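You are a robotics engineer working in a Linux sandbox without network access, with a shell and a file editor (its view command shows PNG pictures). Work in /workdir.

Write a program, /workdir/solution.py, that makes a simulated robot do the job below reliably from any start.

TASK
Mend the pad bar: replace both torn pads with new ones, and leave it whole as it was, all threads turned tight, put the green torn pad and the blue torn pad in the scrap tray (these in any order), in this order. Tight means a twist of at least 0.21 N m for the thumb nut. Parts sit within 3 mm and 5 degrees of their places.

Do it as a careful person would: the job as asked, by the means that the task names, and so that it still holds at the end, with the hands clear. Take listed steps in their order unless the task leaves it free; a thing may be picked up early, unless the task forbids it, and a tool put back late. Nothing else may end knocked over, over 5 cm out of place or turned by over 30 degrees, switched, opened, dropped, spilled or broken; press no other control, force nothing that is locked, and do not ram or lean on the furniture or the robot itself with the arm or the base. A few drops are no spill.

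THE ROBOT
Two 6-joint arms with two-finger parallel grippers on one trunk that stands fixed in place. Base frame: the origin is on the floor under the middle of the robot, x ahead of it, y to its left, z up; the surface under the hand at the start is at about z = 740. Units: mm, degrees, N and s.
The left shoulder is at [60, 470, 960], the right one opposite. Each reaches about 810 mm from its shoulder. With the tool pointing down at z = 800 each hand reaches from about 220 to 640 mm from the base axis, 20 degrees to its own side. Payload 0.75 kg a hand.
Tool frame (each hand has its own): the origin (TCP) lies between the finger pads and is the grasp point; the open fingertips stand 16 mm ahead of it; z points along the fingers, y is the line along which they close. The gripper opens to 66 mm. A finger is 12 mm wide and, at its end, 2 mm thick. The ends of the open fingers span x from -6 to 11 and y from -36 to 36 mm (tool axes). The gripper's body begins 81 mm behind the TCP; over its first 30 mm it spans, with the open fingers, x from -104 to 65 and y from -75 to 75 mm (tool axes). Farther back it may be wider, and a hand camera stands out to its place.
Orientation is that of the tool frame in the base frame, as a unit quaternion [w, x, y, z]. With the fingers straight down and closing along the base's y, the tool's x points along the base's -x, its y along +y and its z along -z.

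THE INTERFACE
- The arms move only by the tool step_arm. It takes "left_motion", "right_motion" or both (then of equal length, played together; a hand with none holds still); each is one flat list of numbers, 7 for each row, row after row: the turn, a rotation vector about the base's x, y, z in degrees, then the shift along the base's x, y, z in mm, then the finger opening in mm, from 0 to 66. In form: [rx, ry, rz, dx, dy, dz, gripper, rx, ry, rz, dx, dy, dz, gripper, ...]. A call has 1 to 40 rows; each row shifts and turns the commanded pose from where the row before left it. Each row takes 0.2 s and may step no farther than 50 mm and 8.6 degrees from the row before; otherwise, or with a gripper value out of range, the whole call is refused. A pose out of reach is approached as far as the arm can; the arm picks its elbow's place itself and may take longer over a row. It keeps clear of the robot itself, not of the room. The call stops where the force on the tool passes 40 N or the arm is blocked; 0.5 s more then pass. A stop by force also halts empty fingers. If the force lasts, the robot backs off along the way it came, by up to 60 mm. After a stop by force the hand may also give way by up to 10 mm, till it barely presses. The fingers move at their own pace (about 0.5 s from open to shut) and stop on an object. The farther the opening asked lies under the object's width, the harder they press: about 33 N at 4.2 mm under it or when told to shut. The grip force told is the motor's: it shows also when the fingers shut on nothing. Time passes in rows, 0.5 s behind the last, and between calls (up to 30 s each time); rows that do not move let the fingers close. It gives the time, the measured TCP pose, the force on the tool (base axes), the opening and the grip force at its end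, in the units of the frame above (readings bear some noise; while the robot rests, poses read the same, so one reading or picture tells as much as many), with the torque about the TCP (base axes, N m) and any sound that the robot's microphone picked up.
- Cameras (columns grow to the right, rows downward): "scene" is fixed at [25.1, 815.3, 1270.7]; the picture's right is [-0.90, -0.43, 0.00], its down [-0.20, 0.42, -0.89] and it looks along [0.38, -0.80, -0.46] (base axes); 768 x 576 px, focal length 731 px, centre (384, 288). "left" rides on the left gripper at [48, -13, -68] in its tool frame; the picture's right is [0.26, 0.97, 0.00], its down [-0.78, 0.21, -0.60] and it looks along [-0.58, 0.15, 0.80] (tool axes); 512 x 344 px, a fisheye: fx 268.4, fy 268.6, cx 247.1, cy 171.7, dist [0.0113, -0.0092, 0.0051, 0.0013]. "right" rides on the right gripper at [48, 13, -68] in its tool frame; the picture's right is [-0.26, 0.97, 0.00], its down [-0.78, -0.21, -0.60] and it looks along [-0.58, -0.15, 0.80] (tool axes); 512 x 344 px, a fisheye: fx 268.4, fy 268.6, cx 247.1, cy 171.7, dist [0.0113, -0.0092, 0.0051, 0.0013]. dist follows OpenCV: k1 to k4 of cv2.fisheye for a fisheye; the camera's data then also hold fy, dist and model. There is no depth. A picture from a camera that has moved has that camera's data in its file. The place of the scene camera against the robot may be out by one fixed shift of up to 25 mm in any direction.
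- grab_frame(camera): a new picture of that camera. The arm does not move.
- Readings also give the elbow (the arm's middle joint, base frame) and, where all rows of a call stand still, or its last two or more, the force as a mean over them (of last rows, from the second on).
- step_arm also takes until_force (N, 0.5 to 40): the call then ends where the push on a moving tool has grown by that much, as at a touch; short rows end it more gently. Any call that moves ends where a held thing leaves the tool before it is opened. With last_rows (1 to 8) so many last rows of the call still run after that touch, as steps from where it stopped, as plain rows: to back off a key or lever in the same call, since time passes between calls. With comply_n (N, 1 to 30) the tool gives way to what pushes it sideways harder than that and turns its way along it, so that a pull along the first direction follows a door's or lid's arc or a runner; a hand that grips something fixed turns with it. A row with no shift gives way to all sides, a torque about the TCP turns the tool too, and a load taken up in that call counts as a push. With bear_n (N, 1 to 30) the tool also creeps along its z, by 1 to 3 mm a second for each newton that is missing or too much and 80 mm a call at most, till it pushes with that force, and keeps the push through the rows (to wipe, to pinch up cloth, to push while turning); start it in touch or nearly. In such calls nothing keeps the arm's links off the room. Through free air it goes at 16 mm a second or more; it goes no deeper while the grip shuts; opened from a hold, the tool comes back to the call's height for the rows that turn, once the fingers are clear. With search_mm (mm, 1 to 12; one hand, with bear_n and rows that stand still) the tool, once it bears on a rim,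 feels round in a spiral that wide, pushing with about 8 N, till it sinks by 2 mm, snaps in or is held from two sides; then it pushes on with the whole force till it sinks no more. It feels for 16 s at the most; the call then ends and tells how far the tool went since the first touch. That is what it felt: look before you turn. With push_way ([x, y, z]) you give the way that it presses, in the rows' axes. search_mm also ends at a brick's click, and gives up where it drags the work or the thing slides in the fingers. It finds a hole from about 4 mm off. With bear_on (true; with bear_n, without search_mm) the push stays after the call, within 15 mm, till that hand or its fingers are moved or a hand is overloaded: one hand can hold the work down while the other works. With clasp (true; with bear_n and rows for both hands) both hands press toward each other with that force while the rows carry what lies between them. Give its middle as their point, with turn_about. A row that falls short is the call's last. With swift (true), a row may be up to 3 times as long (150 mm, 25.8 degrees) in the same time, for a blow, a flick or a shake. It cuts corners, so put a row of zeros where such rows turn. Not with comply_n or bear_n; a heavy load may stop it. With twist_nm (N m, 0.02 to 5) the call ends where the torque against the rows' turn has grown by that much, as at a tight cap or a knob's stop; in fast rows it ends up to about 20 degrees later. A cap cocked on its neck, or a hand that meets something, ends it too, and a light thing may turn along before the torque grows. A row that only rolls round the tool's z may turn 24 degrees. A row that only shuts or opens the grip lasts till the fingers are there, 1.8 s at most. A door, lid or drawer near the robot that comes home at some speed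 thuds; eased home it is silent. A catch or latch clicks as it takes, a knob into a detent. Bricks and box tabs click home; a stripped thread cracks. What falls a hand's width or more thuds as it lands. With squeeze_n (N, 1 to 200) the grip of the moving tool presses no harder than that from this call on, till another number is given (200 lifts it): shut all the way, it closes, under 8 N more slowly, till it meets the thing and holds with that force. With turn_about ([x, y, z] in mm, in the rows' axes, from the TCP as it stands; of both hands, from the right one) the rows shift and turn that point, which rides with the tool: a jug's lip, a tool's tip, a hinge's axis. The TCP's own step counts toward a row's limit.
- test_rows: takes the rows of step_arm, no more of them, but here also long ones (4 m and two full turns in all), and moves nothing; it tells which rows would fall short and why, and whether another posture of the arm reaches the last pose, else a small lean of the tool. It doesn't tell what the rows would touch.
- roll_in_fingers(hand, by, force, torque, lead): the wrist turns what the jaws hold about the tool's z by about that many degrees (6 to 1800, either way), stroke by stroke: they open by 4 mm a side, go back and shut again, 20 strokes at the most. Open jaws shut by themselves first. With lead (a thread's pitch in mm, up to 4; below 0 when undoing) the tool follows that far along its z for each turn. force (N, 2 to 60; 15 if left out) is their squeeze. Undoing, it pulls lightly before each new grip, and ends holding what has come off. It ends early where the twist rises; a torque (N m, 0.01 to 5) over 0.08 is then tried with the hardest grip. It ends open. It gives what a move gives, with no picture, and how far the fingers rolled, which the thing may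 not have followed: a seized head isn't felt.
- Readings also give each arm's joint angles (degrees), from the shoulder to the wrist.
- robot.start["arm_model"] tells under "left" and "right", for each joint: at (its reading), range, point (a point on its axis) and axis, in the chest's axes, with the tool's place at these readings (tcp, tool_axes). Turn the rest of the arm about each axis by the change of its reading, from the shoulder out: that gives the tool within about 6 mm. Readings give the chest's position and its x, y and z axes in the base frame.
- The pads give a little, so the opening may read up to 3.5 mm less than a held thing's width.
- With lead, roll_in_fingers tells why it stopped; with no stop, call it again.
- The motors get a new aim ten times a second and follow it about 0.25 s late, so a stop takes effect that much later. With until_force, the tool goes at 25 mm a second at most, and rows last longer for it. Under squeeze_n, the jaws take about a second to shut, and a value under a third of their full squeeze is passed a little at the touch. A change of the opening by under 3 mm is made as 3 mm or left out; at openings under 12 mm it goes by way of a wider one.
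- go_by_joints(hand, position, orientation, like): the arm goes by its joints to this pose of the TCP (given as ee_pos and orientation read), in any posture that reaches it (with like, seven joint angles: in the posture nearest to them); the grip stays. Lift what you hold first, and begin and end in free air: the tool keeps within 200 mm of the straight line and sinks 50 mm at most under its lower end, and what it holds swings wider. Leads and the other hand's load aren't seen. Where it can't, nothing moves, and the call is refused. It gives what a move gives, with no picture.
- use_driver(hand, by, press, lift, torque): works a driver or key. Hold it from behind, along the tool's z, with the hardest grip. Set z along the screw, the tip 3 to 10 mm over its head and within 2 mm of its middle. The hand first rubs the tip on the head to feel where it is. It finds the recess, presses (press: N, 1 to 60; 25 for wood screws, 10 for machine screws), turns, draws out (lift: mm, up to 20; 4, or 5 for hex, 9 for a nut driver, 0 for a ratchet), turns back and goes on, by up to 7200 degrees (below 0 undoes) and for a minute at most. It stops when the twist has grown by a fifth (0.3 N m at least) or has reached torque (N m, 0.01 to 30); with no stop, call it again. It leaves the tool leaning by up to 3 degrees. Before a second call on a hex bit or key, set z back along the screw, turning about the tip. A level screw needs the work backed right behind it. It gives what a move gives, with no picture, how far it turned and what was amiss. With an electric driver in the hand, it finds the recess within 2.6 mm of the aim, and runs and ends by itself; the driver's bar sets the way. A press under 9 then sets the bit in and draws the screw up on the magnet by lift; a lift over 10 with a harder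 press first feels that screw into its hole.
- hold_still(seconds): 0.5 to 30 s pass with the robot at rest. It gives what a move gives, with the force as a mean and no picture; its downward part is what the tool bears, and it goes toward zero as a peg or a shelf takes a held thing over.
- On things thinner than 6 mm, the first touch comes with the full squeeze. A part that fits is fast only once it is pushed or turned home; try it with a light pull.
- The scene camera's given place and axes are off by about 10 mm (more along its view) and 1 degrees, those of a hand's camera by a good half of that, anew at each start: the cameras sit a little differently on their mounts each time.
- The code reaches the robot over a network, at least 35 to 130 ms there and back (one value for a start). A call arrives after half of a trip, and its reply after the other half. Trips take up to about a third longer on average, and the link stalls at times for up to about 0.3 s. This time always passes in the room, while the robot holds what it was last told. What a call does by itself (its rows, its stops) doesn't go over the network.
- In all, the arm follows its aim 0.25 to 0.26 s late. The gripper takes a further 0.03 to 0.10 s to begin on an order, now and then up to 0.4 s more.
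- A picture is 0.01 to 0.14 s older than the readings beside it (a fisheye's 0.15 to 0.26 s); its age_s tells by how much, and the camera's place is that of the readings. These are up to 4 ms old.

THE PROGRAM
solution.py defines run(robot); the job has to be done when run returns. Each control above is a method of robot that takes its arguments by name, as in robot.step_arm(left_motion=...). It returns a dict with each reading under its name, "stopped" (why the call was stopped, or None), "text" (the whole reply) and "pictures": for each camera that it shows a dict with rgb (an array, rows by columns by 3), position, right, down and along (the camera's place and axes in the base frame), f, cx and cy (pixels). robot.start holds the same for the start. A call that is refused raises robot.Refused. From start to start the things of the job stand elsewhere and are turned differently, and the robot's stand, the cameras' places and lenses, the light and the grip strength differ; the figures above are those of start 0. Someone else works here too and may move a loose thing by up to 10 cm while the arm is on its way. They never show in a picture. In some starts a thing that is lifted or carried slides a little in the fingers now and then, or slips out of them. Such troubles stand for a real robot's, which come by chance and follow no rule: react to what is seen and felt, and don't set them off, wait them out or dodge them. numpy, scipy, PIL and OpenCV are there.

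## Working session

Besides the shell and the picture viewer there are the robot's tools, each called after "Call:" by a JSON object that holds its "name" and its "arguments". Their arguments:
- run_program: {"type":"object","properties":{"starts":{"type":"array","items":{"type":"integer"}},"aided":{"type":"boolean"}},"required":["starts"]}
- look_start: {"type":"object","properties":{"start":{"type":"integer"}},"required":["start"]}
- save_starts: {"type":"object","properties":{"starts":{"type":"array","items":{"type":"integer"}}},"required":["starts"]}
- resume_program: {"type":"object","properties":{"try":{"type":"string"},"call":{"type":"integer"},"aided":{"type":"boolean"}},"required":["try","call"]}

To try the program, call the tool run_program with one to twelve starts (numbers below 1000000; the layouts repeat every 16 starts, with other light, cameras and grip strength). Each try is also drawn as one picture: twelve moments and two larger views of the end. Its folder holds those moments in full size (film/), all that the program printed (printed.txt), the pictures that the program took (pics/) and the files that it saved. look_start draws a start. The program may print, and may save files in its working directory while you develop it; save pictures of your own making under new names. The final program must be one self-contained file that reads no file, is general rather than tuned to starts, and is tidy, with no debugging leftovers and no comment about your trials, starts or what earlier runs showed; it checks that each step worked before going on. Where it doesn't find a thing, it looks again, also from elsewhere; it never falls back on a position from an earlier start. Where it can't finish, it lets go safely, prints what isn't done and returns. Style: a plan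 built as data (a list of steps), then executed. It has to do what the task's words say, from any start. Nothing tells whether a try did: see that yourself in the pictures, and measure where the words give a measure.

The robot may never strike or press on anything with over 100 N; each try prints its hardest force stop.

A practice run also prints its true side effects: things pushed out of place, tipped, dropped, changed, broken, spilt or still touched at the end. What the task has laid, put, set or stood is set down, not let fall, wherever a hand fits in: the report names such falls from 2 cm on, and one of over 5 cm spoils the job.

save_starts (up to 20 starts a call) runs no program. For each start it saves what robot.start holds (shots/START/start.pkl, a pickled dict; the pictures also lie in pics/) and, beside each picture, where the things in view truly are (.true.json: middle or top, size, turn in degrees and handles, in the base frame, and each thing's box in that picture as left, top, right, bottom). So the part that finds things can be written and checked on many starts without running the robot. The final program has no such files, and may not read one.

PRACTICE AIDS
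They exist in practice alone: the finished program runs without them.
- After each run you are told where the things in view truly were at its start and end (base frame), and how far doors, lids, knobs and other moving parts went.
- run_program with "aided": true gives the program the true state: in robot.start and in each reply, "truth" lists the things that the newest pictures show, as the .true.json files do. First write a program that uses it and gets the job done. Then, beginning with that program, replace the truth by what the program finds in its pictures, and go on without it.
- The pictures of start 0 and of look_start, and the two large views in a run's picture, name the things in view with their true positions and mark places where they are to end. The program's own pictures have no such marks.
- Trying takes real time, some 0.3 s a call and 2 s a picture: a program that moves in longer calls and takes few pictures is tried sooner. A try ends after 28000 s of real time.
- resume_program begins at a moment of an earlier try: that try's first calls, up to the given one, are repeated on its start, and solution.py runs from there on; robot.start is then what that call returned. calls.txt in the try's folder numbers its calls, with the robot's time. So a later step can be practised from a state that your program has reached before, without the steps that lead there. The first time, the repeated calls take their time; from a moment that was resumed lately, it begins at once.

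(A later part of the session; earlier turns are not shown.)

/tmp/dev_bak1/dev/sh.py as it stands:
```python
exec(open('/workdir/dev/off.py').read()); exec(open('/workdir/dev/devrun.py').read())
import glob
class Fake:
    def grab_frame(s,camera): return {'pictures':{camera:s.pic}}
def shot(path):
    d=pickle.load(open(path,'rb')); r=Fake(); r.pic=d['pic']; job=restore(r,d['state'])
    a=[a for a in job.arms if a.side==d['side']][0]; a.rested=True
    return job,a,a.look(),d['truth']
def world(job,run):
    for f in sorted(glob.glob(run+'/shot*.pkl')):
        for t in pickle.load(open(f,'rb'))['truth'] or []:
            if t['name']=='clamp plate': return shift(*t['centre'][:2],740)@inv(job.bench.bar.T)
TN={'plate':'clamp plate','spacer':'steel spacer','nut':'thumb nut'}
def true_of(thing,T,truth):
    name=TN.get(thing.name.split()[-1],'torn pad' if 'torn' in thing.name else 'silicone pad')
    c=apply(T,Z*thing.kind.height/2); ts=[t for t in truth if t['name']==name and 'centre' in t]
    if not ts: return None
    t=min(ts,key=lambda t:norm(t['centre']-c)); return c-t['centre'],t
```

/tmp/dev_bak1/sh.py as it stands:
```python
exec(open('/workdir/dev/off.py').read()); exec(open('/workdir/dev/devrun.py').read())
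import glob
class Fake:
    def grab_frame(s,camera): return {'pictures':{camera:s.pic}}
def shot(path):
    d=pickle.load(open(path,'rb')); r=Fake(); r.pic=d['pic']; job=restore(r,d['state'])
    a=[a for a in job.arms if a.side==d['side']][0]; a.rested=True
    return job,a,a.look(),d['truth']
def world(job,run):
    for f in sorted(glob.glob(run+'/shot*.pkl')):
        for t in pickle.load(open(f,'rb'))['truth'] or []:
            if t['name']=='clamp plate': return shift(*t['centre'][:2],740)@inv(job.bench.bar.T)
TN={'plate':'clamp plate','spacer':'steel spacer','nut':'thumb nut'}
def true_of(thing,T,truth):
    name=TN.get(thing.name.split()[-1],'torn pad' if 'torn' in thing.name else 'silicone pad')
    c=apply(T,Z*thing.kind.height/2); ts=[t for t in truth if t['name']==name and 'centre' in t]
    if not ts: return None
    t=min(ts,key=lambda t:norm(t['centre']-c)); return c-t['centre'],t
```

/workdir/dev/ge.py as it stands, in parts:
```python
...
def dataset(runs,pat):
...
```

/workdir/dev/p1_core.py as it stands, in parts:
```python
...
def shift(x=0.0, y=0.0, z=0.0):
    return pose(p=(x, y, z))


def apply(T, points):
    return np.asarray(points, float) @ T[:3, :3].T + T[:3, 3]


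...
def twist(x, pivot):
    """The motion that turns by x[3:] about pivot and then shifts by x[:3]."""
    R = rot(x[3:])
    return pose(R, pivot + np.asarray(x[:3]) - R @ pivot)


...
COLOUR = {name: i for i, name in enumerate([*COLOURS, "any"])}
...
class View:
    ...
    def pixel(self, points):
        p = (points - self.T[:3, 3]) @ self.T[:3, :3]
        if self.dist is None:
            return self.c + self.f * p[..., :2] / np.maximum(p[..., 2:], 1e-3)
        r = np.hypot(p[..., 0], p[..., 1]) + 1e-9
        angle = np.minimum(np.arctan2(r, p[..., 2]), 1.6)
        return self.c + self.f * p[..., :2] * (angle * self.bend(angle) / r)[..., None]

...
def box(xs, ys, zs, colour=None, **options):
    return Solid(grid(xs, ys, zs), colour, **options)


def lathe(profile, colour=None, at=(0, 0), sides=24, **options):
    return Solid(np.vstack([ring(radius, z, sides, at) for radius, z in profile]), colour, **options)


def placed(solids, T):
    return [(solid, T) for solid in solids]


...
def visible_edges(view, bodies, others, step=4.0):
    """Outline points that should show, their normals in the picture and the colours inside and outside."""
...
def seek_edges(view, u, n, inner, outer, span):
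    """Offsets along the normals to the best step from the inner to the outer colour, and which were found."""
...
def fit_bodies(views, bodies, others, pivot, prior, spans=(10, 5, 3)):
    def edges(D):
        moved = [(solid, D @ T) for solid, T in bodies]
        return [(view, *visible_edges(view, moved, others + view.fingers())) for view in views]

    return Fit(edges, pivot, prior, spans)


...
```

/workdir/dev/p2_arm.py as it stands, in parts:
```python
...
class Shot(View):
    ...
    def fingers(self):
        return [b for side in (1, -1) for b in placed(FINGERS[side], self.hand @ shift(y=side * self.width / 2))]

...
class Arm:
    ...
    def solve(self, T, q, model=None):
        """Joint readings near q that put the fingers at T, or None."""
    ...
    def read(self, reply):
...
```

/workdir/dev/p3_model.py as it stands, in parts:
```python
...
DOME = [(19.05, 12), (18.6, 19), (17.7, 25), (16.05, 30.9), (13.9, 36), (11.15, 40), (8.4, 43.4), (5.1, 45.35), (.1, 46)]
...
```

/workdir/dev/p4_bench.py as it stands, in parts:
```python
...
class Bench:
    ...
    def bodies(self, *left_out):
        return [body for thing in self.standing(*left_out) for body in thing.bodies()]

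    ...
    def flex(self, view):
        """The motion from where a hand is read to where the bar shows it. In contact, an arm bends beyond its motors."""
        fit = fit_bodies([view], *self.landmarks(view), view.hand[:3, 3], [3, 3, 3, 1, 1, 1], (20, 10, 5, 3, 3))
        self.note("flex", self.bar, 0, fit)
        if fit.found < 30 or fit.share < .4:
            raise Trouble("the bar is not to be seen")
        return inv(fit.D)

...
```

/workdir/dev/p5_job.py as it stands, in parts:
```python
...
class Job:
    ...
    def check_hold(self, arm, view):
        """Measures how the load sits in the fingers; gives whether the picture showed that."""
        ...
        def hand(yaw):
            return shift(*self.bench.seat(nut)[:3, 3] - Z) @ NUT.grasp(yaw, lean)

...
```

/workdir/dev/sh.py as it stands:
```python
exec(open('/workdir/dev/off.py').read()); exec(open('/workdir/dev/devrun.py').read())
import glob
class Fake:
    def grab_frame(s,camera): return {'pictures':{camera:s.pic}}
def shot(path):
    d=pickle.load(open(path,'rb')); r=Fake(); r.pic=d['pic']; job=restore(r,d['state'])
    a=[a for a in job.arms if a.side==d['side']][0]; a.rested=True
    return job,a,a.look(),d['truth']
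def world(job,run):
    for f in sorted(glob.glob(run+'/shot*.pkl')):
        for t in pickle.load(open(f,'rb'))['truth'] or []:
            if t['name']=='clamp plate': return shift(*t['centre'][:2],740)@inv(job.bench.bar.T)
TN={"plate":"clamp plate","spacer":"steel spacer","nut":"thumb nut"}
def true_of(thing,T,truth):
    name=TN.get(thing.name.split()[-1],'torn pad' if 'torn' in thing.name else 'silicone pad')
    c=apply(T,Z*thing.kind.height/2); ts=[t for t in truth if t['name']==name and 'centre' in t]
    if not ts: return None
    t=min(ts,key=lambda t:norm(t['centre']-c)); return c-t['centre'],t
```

View /tmp/a.png

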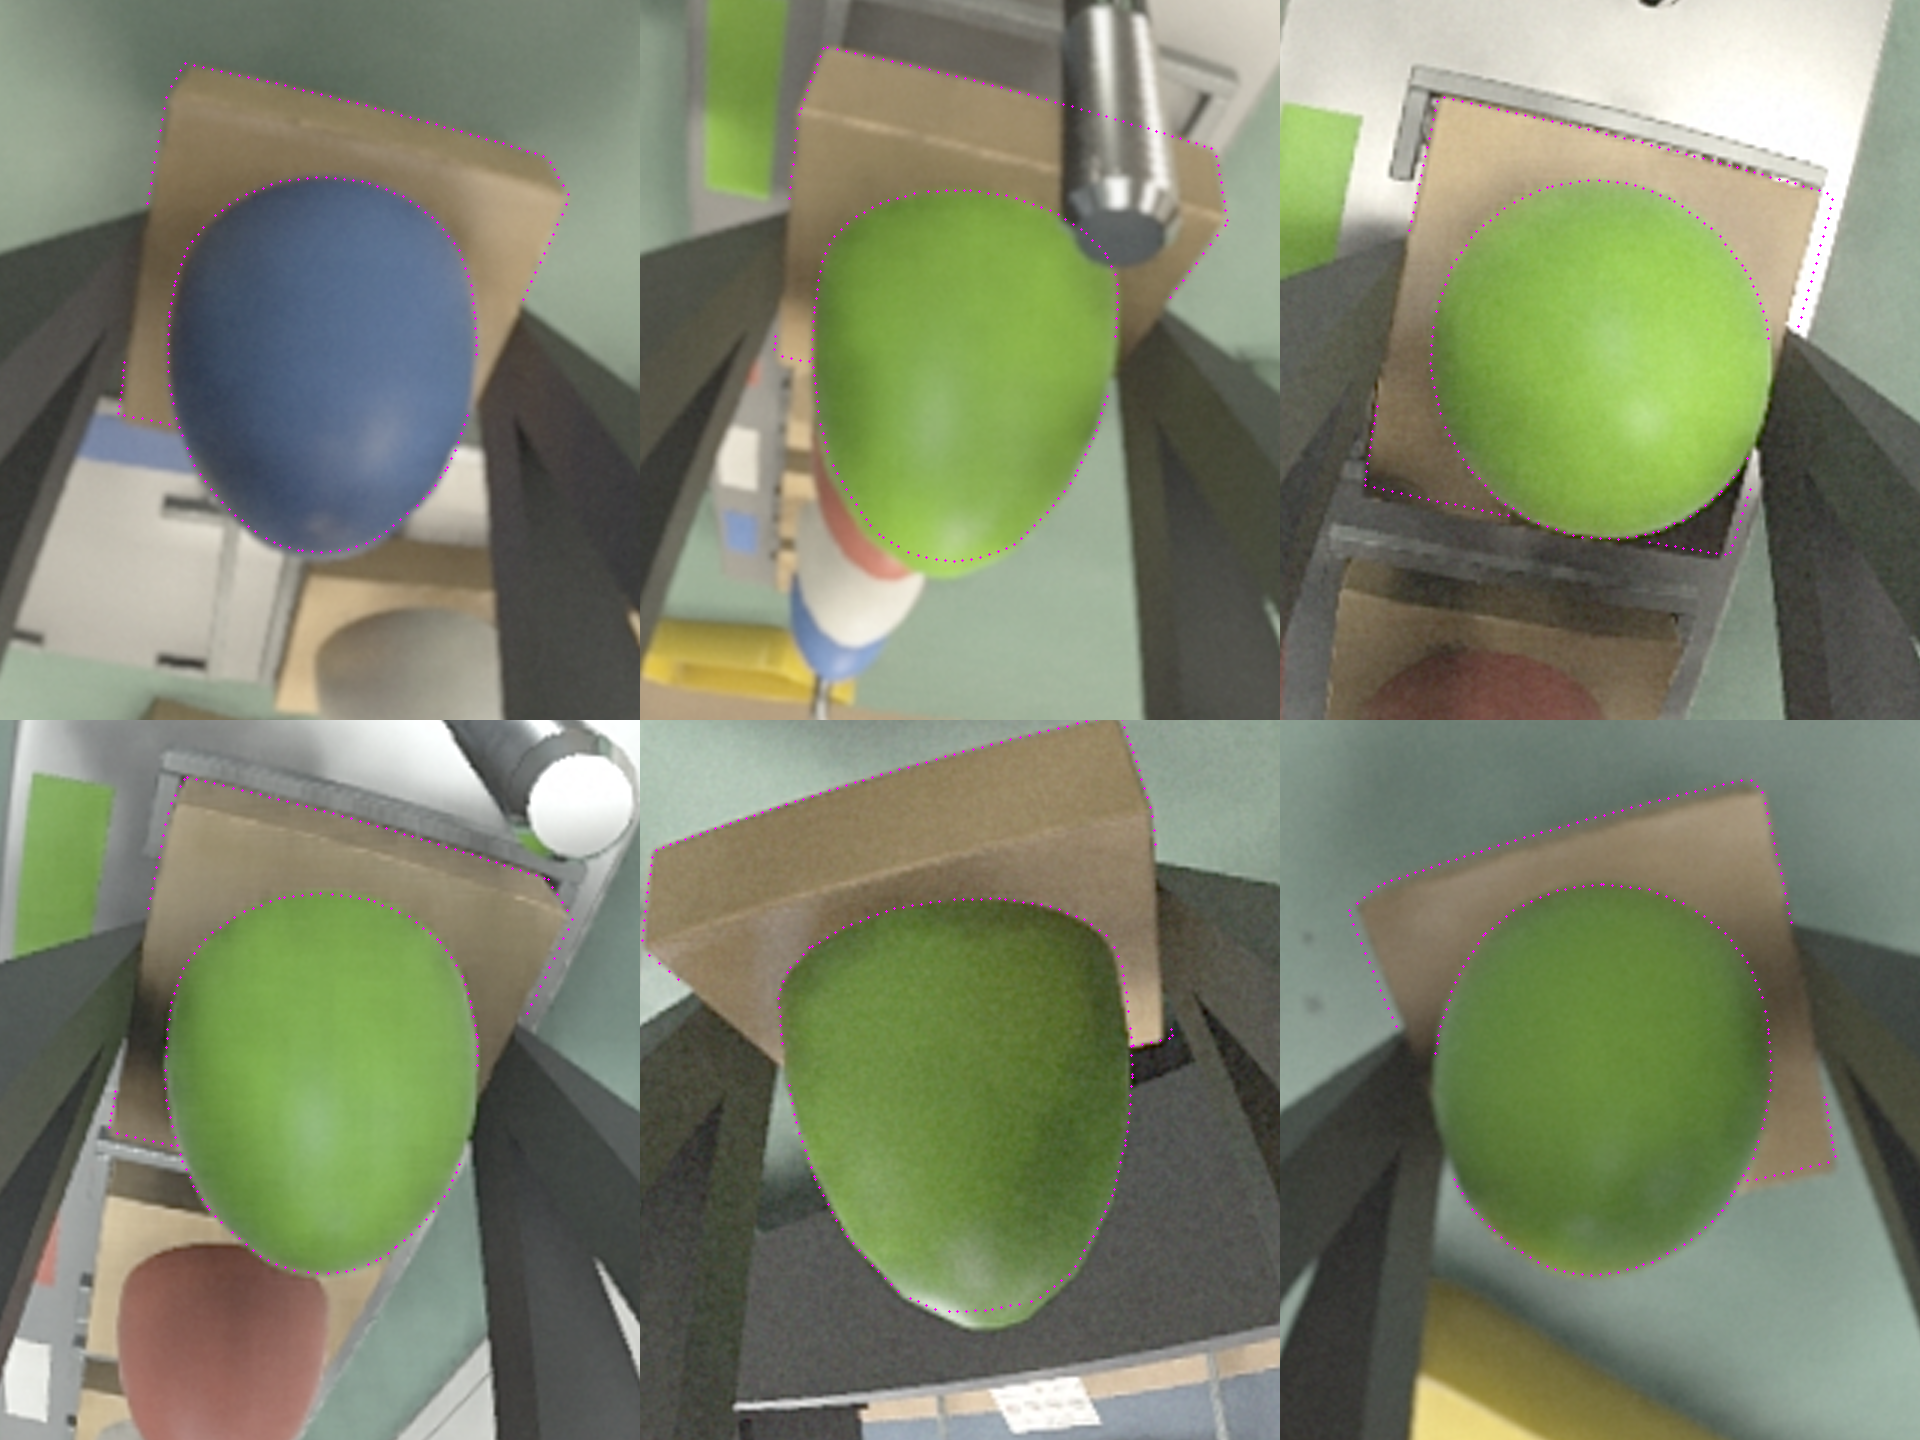

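```bash
cd /workdir; cat > /tmp/t.py <<'EOF'
exec(open('/workdir/dev/ge.py').read())
data=dataset('044* 042*',r'insert (new \w+ pad)')
items=[]
for name,job,a,v,tr,W,t in data:
    job.check_hold(a,v); D=job.bench.flex(v); T=W@D@v.hand@a.hold; r=true_of(t,T,tr)
    if r is None or name[:2] in('68','66'): continue
    Tc=inv(W@D)@shift(*-r[0])@T   # true-centred pose in the view's frame
    items.append([v,Tc,Tc,t.name.split()[1],job.bench.bodies(t)])
zs=np.array([12,19,25,31,36,40,43.4,45.35,46]); rs=np.array([r for r,z in DOME]); w=24.; top=12.; bot=0.; H=46.
def model(c):
    zz=top+(zs-12)*(H-top)/34
    return [box((-w,w),(-w,w),(bot,top),'wood'),lathe(list(zip(rs,zz)),c,sides=48)],zz
NS=12
for it in range(7):
    A=np.eye(NS)*1e-1; b=np.zeros(NS); tot=[]; offs=[]
    for item in items:
        v,Tc,T,c,others=item; solids,zz=model(c); piv=apply(Tc,Z*23)
        f=fit_bodies([v],placed(solids,T),others,piv,[.4,.4,.4,1.5,1.5,1.5],(8,4,3) if it<2 else (3,)); T=f.D@T
        P,n,inner,outer=visible_edges(v,placed(solids,T),others+v.fingers(),3); u=v.pixel(P)
        off,ok=seek_edges(v,u,n,inner,outer,6 if it<3 else 3); P,n,off,inner,u=P[ok],n[ok],off[ok],inner[ok],u[ok]
        L=apply(inv(T),P); wood=(inner==COLOUR['wood'])[:,None]; rad=L*(1,1,0)/(norm(L[:,:2],axis=1,keepdims=True)+1e-9)
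        F=[wood*L*(1,1,0)/w, wood*Z*(1-(L[:,2:]-bot)/(top-bot)), Z*np.where(wood,(L[:,2:]-bot)/(top-bot),1-(L[:,2:]-top)/(H-top)), ~wood*Z*(L[:,2:]-top)/(H-top)]
        F+=[~wood*rad*np.interp(L[:,2],zz,np.eye(9)[k])[:,None] for k in range(8)]
        Js=np.column_stack([((v.pixel(apply(T,L+.01*d))-u)*n).sum(1)*100 for d in F])
        Jp=np.column_stack([((v.pixel(apply(twist(e,piv),P))-u)*n).sum(1)*100 for e in np.eye(6)*.01])
        wt=1/(1+(off/(3 if it<3 else 1.2))**2)**2*.1
        x0=np.r_[apply(T,Z*23)-piv,0,0,0]; Pp=np.diag(1/np.array([.5,.5,.5,3,3,3])**2)
        App=Jp.T*wt@Jp+Pp; Asp=Js.T*wt@Jp; bp=Jp.T*wt@off-Pp@x0
        A+=Js.T*wt@Js-Asp@inv(App)@Asp.T; b+=Js.T*wt@off-Asp@inv(App)@bp
        item[2]=twist(inv(App)@bp,piv)@T; tot+=list(off); offs.append(x0[:3])
    if 'FIX' in os.environ: A[1,1]+=1e6
    d=np.linalg.solve(A,b); w+=d[0]; bot+=d[1]; top+=d[2]; H+=d[3]; rs[:8]+=d[4:]
    print(it,'med|off| %.2f'%np.median(np.abs(tot)),'pos',np.mean(offs,0),np.std(offs,0),'w %.2f bot %.2f top %.2f H %.2f'%(w,bot,top,H),rs)
print(list(zip(rs.round(2).tolist(),model('red')[1].round(2).tolist())))
EOF
time python3 /tmp/t.py
```

```text
0 med|off| 0.57 pos [ 0.31 -0.09 -0.66] [0.38 0.32 0.41] w 23.54 bot -1.73 top 11.14 H 45.31 [18.65 18.19 17.23 15.53 13.44 10.8   8.24  4.48  0.1 ]
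1 med|off| 0.34 pos [ 0.08 -0.34 -0.65] [0.5  0.51 0.59] w 23.29 bot -2.52 top 10.86 H 45.12 [18.48 18.08 17.1  15.33 13.29 10.62  8.05  5.31  0.1 ]
2 med|off| 0.30 pos [ 0.   -0.13 -0.15] [0.51 0.59 0.63] w 23.24 bot -2.90 top 10.82 H 45.30 [18.46 18.07 17.08 15.27 13.2  10.49  7.84  4.82  0.1 ]
3 med|off| 0.30 pos [-0.02 -0.05 -0.02] [0.51 0.62 0.66] w 23.21 bot -2.76 top 10.86 H 45.27 [18.46 18.07 17.08 15.22 13.19 10.46  7.83  4.66  0.1 ]
4 med|off| 0.29 pos [-0.03 -0.04  0.02] [0.5  0.6  0.63] w 23.19 bot -2.66 top 10.86 H 45.22 [18.45 18.07 17.1  15.21 13.2  10.46  7.85  4.7   0.1 ]
5 med|off| 0.28 pos [-0.04 -0.03  0.02] [0.5  0.58 0.6 ] w 23.17 bot -2.56 top 10.85 H 45.19 [18.44 18.06 17.1  15.19 13.21 10.46  7.86  4.72  0.1 ]
6 med|off| 0.28 pos [-0.03 -0.03  0.01] [0.5  0.58 0.59] w 23.16 bot -2.44 top 10.84 H 45.18 [18.42 18.06 17.11 15.18 13.22 10.45  7.85  4.7   0.1 ]
[(18.42, 10.84), (18.06, 17.91), (17.11, 23.97), (15.18, 30.03), (13.22, 35.08), (10.45, 39.12), (7.85, 42.55), (4.7, 44.52), (0.1, 45.18)]
real	0m31.231s
user	0m51.219s
sys	0m0.553s
```

```bash
cd /workdir; ls dev; wc -l dev/p*.py dev/devlib.py dev/devrun.py; cat dev/p1_core.py
```

```text
a1.py
cfg.json
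cov.py
devlib.py
devrun.py
e.py
ev.py
exp10.py
ge.py
gv.py
lags.py
lg0.py
lg1.py
lg2.py
mk.sh
mont.py
nutlog.py
off.py
old
old2
ov.py
p1_core.py
p2_arm.py
p3_model.py
p4_bench.py
p5_job.py
pl0.py
rep.py
sh.py
sheet.py
sv0.py
sv1.py
sv2.py
tr.py
x1.py
x2.py
x3.py
x4.py
x5.py
x6.py
x7.py
x8.py
x9.py
  377 dev/p1_core.py
  324 dev/p2_arm.py
  123 dev/p3_model.py
  268 dev/p4_bench.py
  447 dev/p5_job.py
   41 dev/pl0.py
   34 dev/devlib.py
   48 dev/devrun.py
 1662 total
from dataclasses import dataclass
from itertools import islice, product

import cv2
import numpy as np
from numpy.linalg import inv, norm
from scipy.spatial import ConvexHull
from scipy.spatial.transform import Rotation

# ---------------------------------------------------------------- rigid motions (mm, degrees)

X, Y, Z = np.eye(3)
DOWN = np.diag([-1.0, 1.0, -1.0])


class Trouble(Exception):
    """A step did not work."""


def rot(vector):
    return cv2.Rodrigues(np.radians(np.asarray(vector, float)))[0]


def rotvec(R):
    return Rotation.from_matrix(R).as_rotvec(degrees=True)


def pose(R=np.eye(3), p=(0, 0, 0)):
    T = np.eye(4)
    T[:3, :3], T[:3, 3] = R, p
    return T


def shift(x=0.0, y=0.0, z=0.0):
    return pose(p=(x, y, z))


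def apply(T, points):
    return np.asarray(points, float) @ T[:3, :3].T + T[:3, 3]


def yawed(angle):
    return pose(rot(Z * angle))


def twist(x, pivot):
    """The motion that turns by x[3:] about pivot and then shifts by x[:3]."""
    R = rot(x[3:])
    return pose(R, pivot + np.asarray(x[:3]) - R @ pivot)


def gap(A, B):
    """Shift and turn that lead from pose A to pose B."""
    return np.r_[B[:3, 3] - A[:3, 3], rotvec(B[:3, :3] @ A[:3, :3].T)]


def heading(v):
    return np.degrees(np.arctan2(v[..., 1], v[..., 0]))


def wrap(angle, period=360.0):
    return (angle + period / 2) % period - period / 2


def tilt(T):
    return np.degrees(np.arccos(np.clip(T[2, 2], -1, 1)))


# ---------------------------------------------------------------- pictures

# Middle and spread of (log red/green, log blue/green, log brightness), balanced on the table mat.
COLOURS = {
    "table": ((-.29, -.17, 0.0), (.07, .07, .35)),
    "green": ((-.42, -1.0, -.15), (.16, .38, .6)),
    "red": ((.80, -.08, -.15), (.30, .13, .6)),
    "blue": ((-.40, .48, -.15), (.17, .17, .6)),
    "white": ((.02, -.04, .35), (.07, .07, .35)),
    "wood": ((.22, -.45, 0.0), (.09, .16, .55)),
    "yellow": ((.16, -1.15, .2), (.09, .40, .45)),
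    "black": ((-.02, .03, -1.1), (.11, .12, .5)),
    "metal": ((-.03, 0.0, .1), (.10, .07, .6)),
    "chrome": ((-.02, .01, -.4), (.08, .07, 1.1)),
}
COLOUR = {name: i for i, name in enumerate([*COLOURS, "any"])}
MAT_RGB = np.float32([110, 150, 125])


class View:
    """A picture with its camera's pose and, for each pixel, how well it suits each colour."""

    def __init__(self, picture, T=None):
        self.rgb = picture["rgb"]
        self.h, self.w = self.rgb.shape[:2]
        axes = np.array([picture["right"], picture["down"], picture["along"]]).T
        self.T = pose(axes, picture["position"]) if T is None else T
        self.dist = picture.get("dist")
        self.f = np.array([picture["f"], picture.get("fy", picture["f"])])
        self.c = np.array([picture["cx"], picture["cy"]])
        smooth = cv2.GaussianBlur(self.rgb.astype(np.float32), (0, 0), 0.7)
        a, b, _ = self.tints(smooth)
        mat = (a < -.12) & (a > -.55) & (b > -.38) & (b < .05) & (smooth[..., 1] > 50)
        self.img = smooth * MAT_RGB / (np.median(smooth[mat], 0) if mat.sum() > 500 else MAT_RGB)
        tints = self.tints(self.img)
        like = np.dstack([np.exp(-.5 * sum(((t - m) / s) ** 2 for t, m, s in zip(tints, *c)))
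                          for c in COLOURS.values()])
        like /= like + .25 * like.max(2, keepdims=True) + .003
        self.like = np.dstack([like, np.full_like(a, .8)]).astype(np.float16)
        self.clear = np.ones((self.h // 4, self.w // 4), bool)

    @staticmethod
    def tints(img):
        log = np.log(img + 10)
        return log[..., 0] - log[..., 1], log[..., 2] - log[..., 1], np.log((img.mean(2) + 10) / 138)

    def bend(self, angle):
        return np.polyval([*self.dist[::-1], 1], angle * angle)

    def pixel(self, points):
        p = (points - self.T[:3, 3]) @ self.T[:3, :3]
        if self.dist is None:
            return self.c + self.f * p[..., :2] / np.maximum(p[..., 2:], 1e-3)
        r = np.hypot(p[..., 0], p[..., 1]) + 1e-9
        angle = np.minimum(np.arctan2(r, p[..., 2]), 1.6)
        return self.c + self.f * p[..., :2] * (angle * self.bend(angle) / r)[..., None]

    def ray(self, pixels):
        m = (np.asarray(pixels, float) - self.c) / self.f
        r = norm(m, axis=-1) + 1e-9
        angle = np.arctan(r)
        if self.dist is not None:
            for _ in range(5):
                angle = r / self.bend(angle)
        d = np.concatenate([m * (np.sin(angle) / r)[..., None], np.cos(angle)[..., None]], -1)
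        return d @ self.T[:3, :3].T

    def at_height(self, pixels, z):
        d = self.ray(pixels)
        return self.T[:3, 3] + d * ((z - self.T[2, 3]) / np.minimum(d[..., 2], -1e-3))[..., None]

    def inside(self, u, margin=4):
        lit = norm((u - self.c) / self.f, axis=-1) < 1.08
        return lit & (u > margin).all(-1) & (u[..., 0] < self.w - 1 - margin) & (u[..., 1] < self.h - 1 - margin)

    def mask(self, bodies):
        """Marks the part of the picture that these bodies hide."""
        rows, columns = np.indices(self.clear.shape)
        hidden = cast(self, bodies, np.c_[columns.ravel(), rows.ravel()] * 4 + 1.5)[0] >= 0
        self.clear = cv2.dilate(hidden.reshape(rows.shape).astype(np.uint8), np.ones((3, 3))) == 0

    def shows(self, u):
        x, y = np.moveaxis((u / 4).astype(int), -1, 0)
        return self.inside(u) & self.clear[y.clip(0, self.h // 4 - 1), x.clip(0, self.w // 4 - 1)]

    def suits(self, u, colour):
        x, y = np.moveaxis(np.rint(u).astype(int), -1, 0)
        return self.like[y.clip(0, self.h - 1), x.clip(0, self.w - 1), colour].astype(np.float32)


class Solid:
    """A convex body of one colour, with upright bores (y, radius). Only a traced outline is sought in pictures."""

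    def __init__(self, points, colour=None, traced=True, bores=()):
        self.points, self.bores = np.asarray(points, float), bores
        self.colour = COLOUR.get(colour, -1)
        self.traced = traced and colour is not None
        hull = ConvexHull(self.points)
        self.planes, face = np.unique(hull.equations.round(6), axis=0, return_inverse=True)
        face = face.ravel()
        edges = np.array([(tri[k - 2], tri[k - 1], face[i], face[j])
                          for i, (tri, near) in enumerate(zip(hull.simplices, hull.neighbors))
                          for k, j in enumerate(near) if i < j and face[i] != face[j]])
        self.ends, self.faces = self.points[edges[:, :2]], edges[:, 2:]
        self.middle = self.points.mean(0)
        self.radius = norm(self.points - self.middle, axis=1).max()

    def hit(self, eye, rays):
        depth = np.full(len(rays), np.inf)
        m = self.middle - eye
        near = np.flatnonzero(m @ m - (rays @ m) ** 2 < self.radius ** 2)
        if len(near):
            slope = rays[near] @ self.planes[:, :3].T
            t = -(self.planes[:, :3] @ eye + self.planes[:, 3]) / np.where(slope == 0, 1e-12, slope)
            enter, leave = np.where(slope < 0, t, 0).max(1), np.where(slope >= 0, t, np.inf).min(1)
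            met = (enter < leave) & (leave > 0)
            for y, radius in self.bores:
                off = [norm((eye + rays[near] * end[:, None] - Y * y)[:, :2], axis=1) for end in (enter, leave)]
                met &= np.maximum(*off) > radius
            depth[near] = np.where(met, enter, np.inf)
        return depth

    def distance(self, points):
        return (points @ self.planes[:, :3].T + self.planes[:, 3]).max(1)

    def outline(self, eye, step):
        """Points on the outline, step radians apart, with their outward normals."""
        front = self.planes[:, :3] @ eye + self.planes[:, 3] > 0
        ends = self.ends[front[self.faces[:, 0]] != front[self.faces[:, 1]]]
        outward = ends.mean(1) - self.middle
        for (y, radius), z in product(self.bores, (self.points[:, 2].min(), self.points[:, 2].max())):
            rim = ring(radius, z, 36, (0, y))
            ends = np.vstack([ends, np.stack([rim, np.roll(rim, 1, 0)], 1)])
            outward = np.vstack([outward, (0, y, z) - rim])
        along, sight = ends[:, 1] - ends[:, 0], ends.mean(1) - eye
        normal = np.cross(sight, along)
        length = norm(normal, axis=1) / (sight ** 2).sum(1)
        normal *= (np.sign((normal * outward).sum(1)) / (norm(normal, axis=1) + 1e-12))[:, None]
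        run = np.r_[0, np.cumsum(length)]
        at = np.arange(step / 2, run[-1], step)
        i = np.searchsorted(run, at) - 1
        return ends[i, 0] + along[i] * ((at - run[i]) / length[i])[:, None], normal[i]


def grid(xs, ys, zs):
    return np.array(list(product(xs, ys, zs)), float)


def ring(radius, z, count, at=(0, 0)):
    a = np.arange(count) * 2 * np.pi / count
    return np.c_[at[0] + radius * np.cos(a), at[1] + radius * np.sin(a), np.full(count, z)]


def box(xs, ys, zs, colour=None, **options):
    return Solid(grid(xs, ys, zs), colour, **options)


def lathe(profile, colour=None, at=(0, 0), sides=24, **options):
    return Solid(np.vstack([ring(radius, z, sides, at) for radius, z in profile]), colour, **options)


def placed(solids, T):
    return [(solid, T) for solid in solids]


def cast(view, bodies, pixels):
    """Index of the body that each pixel shows (-1 for none) and its distance."""
    rays = view.ray(pixels)
    best, who = np.full(len(rays), np.inf), np.full(len(rays), -1)
    for i, (solid, T) in enumerate(bodies):
        depth = solid.hit((view.T[:3, 3] - T[:3, 3]) @ T[:3, :3], rays @ T[:3, :3])
        nearer = depth < best
        best[nearer], who[nearer] = depth[nearer], i
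    return who, best


def clearance(points, bodies, limit=40.0):
    """How near the points come to the bodies (at most limit)."""
    for solid, T in bodies:
        near = norm(points - apply(T, solid.middle), axis=1) < solid.radius + max(limit, 0)
        if near.any():
            limit = min(limit, solid.distance((points[near] - T[:3, 3]) @ T[:3, :3]).min())
    return limit


def visible_edges(view, bodies, others, step=4.0):
    """Outline points that should show, their normals in the picture and the colours inside and outside."""
    points, normals, owner = [], [], []
    for i, (solid, T) in enumerate(bodies):
        if solid.traced:
            p, n = solid.outline((view.T[:3, 3] - T[:3, 3]) @ T[:3, :3], step / view.f[0])
            points.append(apply(T, p))
            normals.append(n @ T[:3, :3].T)
            owner += [i] * len(p)
    points, normals, owner = np.vstack(points), np.vstack(normals), np.array(owner, int)
    u = view.pixel(points)
    shown = view.inside(u)
    points, normals, owner, u = points[shown], normals[shown], owner[shown], u[shown]
    tangent = view.pixel(points + 1e-3 * np.cross(normals, points - view.T[:3, 3])) - u
    n = tangent[:, ::-1] * (1, -1) / (norm(tangent, axis=1, keepdims=True) + 1e-12)
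    n *= np.sign(((view.pixel(points + .1 * normals) - u) * n).sum(1))[:, None]
    everything = bodies + others
    colours = np.array([solid.colour for solid, _ in everything] + [COLOUR["table"]])
    on, behind, beyond = cast(view, everything, np.vstack([u - .3 * n, u - 2 * n, u + 2 * n]))[0].reshape(3, -1)
    inner, outer = colours[owner], colours[beyond]
    keep = (on == owner) & (colours[behind] == inner) & (outer != inner) & (outer >= 0)
    return points[keep], n[keep], inner[keep], outer[keep]


def seek_edges(view, u, n, inner, outer, span):
    """Offsets along the normals to the best step from the inner to the outer colour, and which were found."""
    s = np.arange(-span - 3, span + 3.01, .5)
    line = u[:, None] + n[:, None] * s[:, None]
    across = (n[:, ::-1] * (-1, 1))[:, None]
    profile = sum(cv2.remap(view.img, (line + k * across).astype(np.float32), None, cv2.INTER_LINEAR,
                            borderMode=cv2.BORDER_REPLICATE) for k in (-1, 0, 1)) / 3
    slope = norm(profile[:, 2:] - profile[:, :-2], axis=2)[:, 4:-4]
    a, b = view.suits(line, inner[:, None]), view.suits(line, outer[:, None])
    match = a[:, 2:-10] * np.maximum(b[:, 10:-2], .35 * (1 - a[:, 10:-2]))
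    middle = slope[:, 1:-1]
    peak = (middle >= slope[:, :-2]) & (middle > slope[:, 2:]) & (middle > 4)
    score = peak * match * np.sqrt(np.minimum(middle, 25)) * np.exp(-.5 * (s[6:-6] / span) ** 2)
    i, j = np.arange(len(u)), score.argmax(1)
    before, top, after = slope[i, j], slope[i, j + 1], slope[i, j + 2]
    offset = s[6:-6][j] + .25 * (after - before) / np.maximum(2 * top - before - after, 1e-6)
    return offset, peak[i, j] & (match[i, j] > .12)


class Fit:
    """Moves a model, against a prior, until its edges lie on those in one or more pictures.

    edges(D) gives (view, points, normals, inner, outer) for each picture, for the model moved by D.
    The prior is six standard deviations, or a covariance, of shift and turn about pivot.
    """

    def __init__(self, edges, pivot, prior, spans):
        prior = np.asarray(prior, float)
        weight = inv(prior if prior.ndim == 2 else np.diag(prior ** 2))
        pivot = np.array(pivot, float)
        self.x, self.D, self.info = np.zeros(6), np.eye(4), np.zeros((6, 6))
        self.found, self.share = 0, 0.0
        for span in spans:
            matches, total = [], 0
            for view, points, n, inner, outer in edges(self.D):
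                total += len(points)
                if len(points):
                    u = view.pixel(points)
                    offset, ok = seek_edges(view, u, n, inner, outer, span)
                    matches.append((view, apply(inv(self.D), points[ok]), n[ok], ((u * n).sum(1) + offset)[ok]))
            if sum(len(m[1]) for m in matches) < 6:
                return

            def misses(x):
                D = twist(x, pivot)
                return np.concatenate([(v.pixel(apply(D, p)) * n).sum(1) - goal for v, p, n, goal in matches])

            for scale in np.geomspace(span, max(span / 6, .6), 6):
                r = misses(self.x)
                J = np.column_stack([(misses(self.x + e) - r) * 100 for e in np.eye(6) * .01])
                Jw = J.T / (1 + (r / scale) ** 2) ** 2 / max(scale, 1) ** 2
                self.info = Jw @ J
                self.x = self.x - np.linalg.solve(self.info + weight, Jw @ r + weight @ self.x)
            self.D = twist(self.x, pivot)
        self.found = int((abs(misses(self.x)) < 1.2).sum())
        self.share = self.found / total


def fit_bodies(views, bodies, others, pivot, prior, spans=(10, 5, 3)):
    def edges(D):
        moved = [(solid, D @ T) for solid, T in bodies]
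        return [(view, *visible_edges(view, moved, others + view.fingers())) for view in views]

    return Fit(edges, pivot, prior, spans)


def layer(views, cells, z, colour):
    """For each picture, how well the cells at height z suit a colour, and whether it shows them."""
    points = np.dstack([cells, np.full(cells.shape[:2], z)])
    pixels = [view.pixel(points) for view in views]
    return (np.array([view.suits(u, COLOUR[colour]) for view, u in zip(views, pixels)]),
            np.array([view.shows(u) for view, u in zip(views, pixels)]))


def plane(low, high, step):
    return np.dstack(np.meshgrid(*(np.arange(a, b, step) for a, b in zip(low, high)), indexing="ij")).astype(float)


def search(views, marks, low, high, z, yaws, step, allowed=None):
    """The level pose between low and high at which groups of coloured marks suit the pictures best, and its score."""
    edge = int(max(norm(points[:, :2], axis=1).max() for _, points in marks) / step) + 2
    cells = plane(np.subtract(low, edge * step), np.add(high, edge * step), step)
    inner = cells[edge:-edge, edge:-edge]
    layers = {}
    for colour, points in marks:
        for height in set(points[:, 2]):
            like, shown = layer(views, cells, z + height, colour)
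            layers[colour, height] = ((like * shown).sum(0) + .02) / (shown.sum(0) + .1)
    usable = 1 if allowed is None else allowed(inner)
    best = (None, -1)
    for yaw in yaws:
        score = usable
        for colour, points in marks:
            steps = np.rint(apply(yawed(yaw), points)[:, :2] / step).astype(int) + edge
            score = score * sum(layers[colour, height][i:i + inner.shape[0], j:j + inner.shape[1]]
                                for (i, j), height in zip(steps, points[:, 2])) / len(points)
        score = cv2.GaussianBlur(score, (3, 3), 0) ** (1 / len(marks))
        if score.max() > best[1]:
            best = shift(*inner[np.unravel_index(score.argmax(), score.shape)], z) @ yawed(yaw), score.max()
    return best
```

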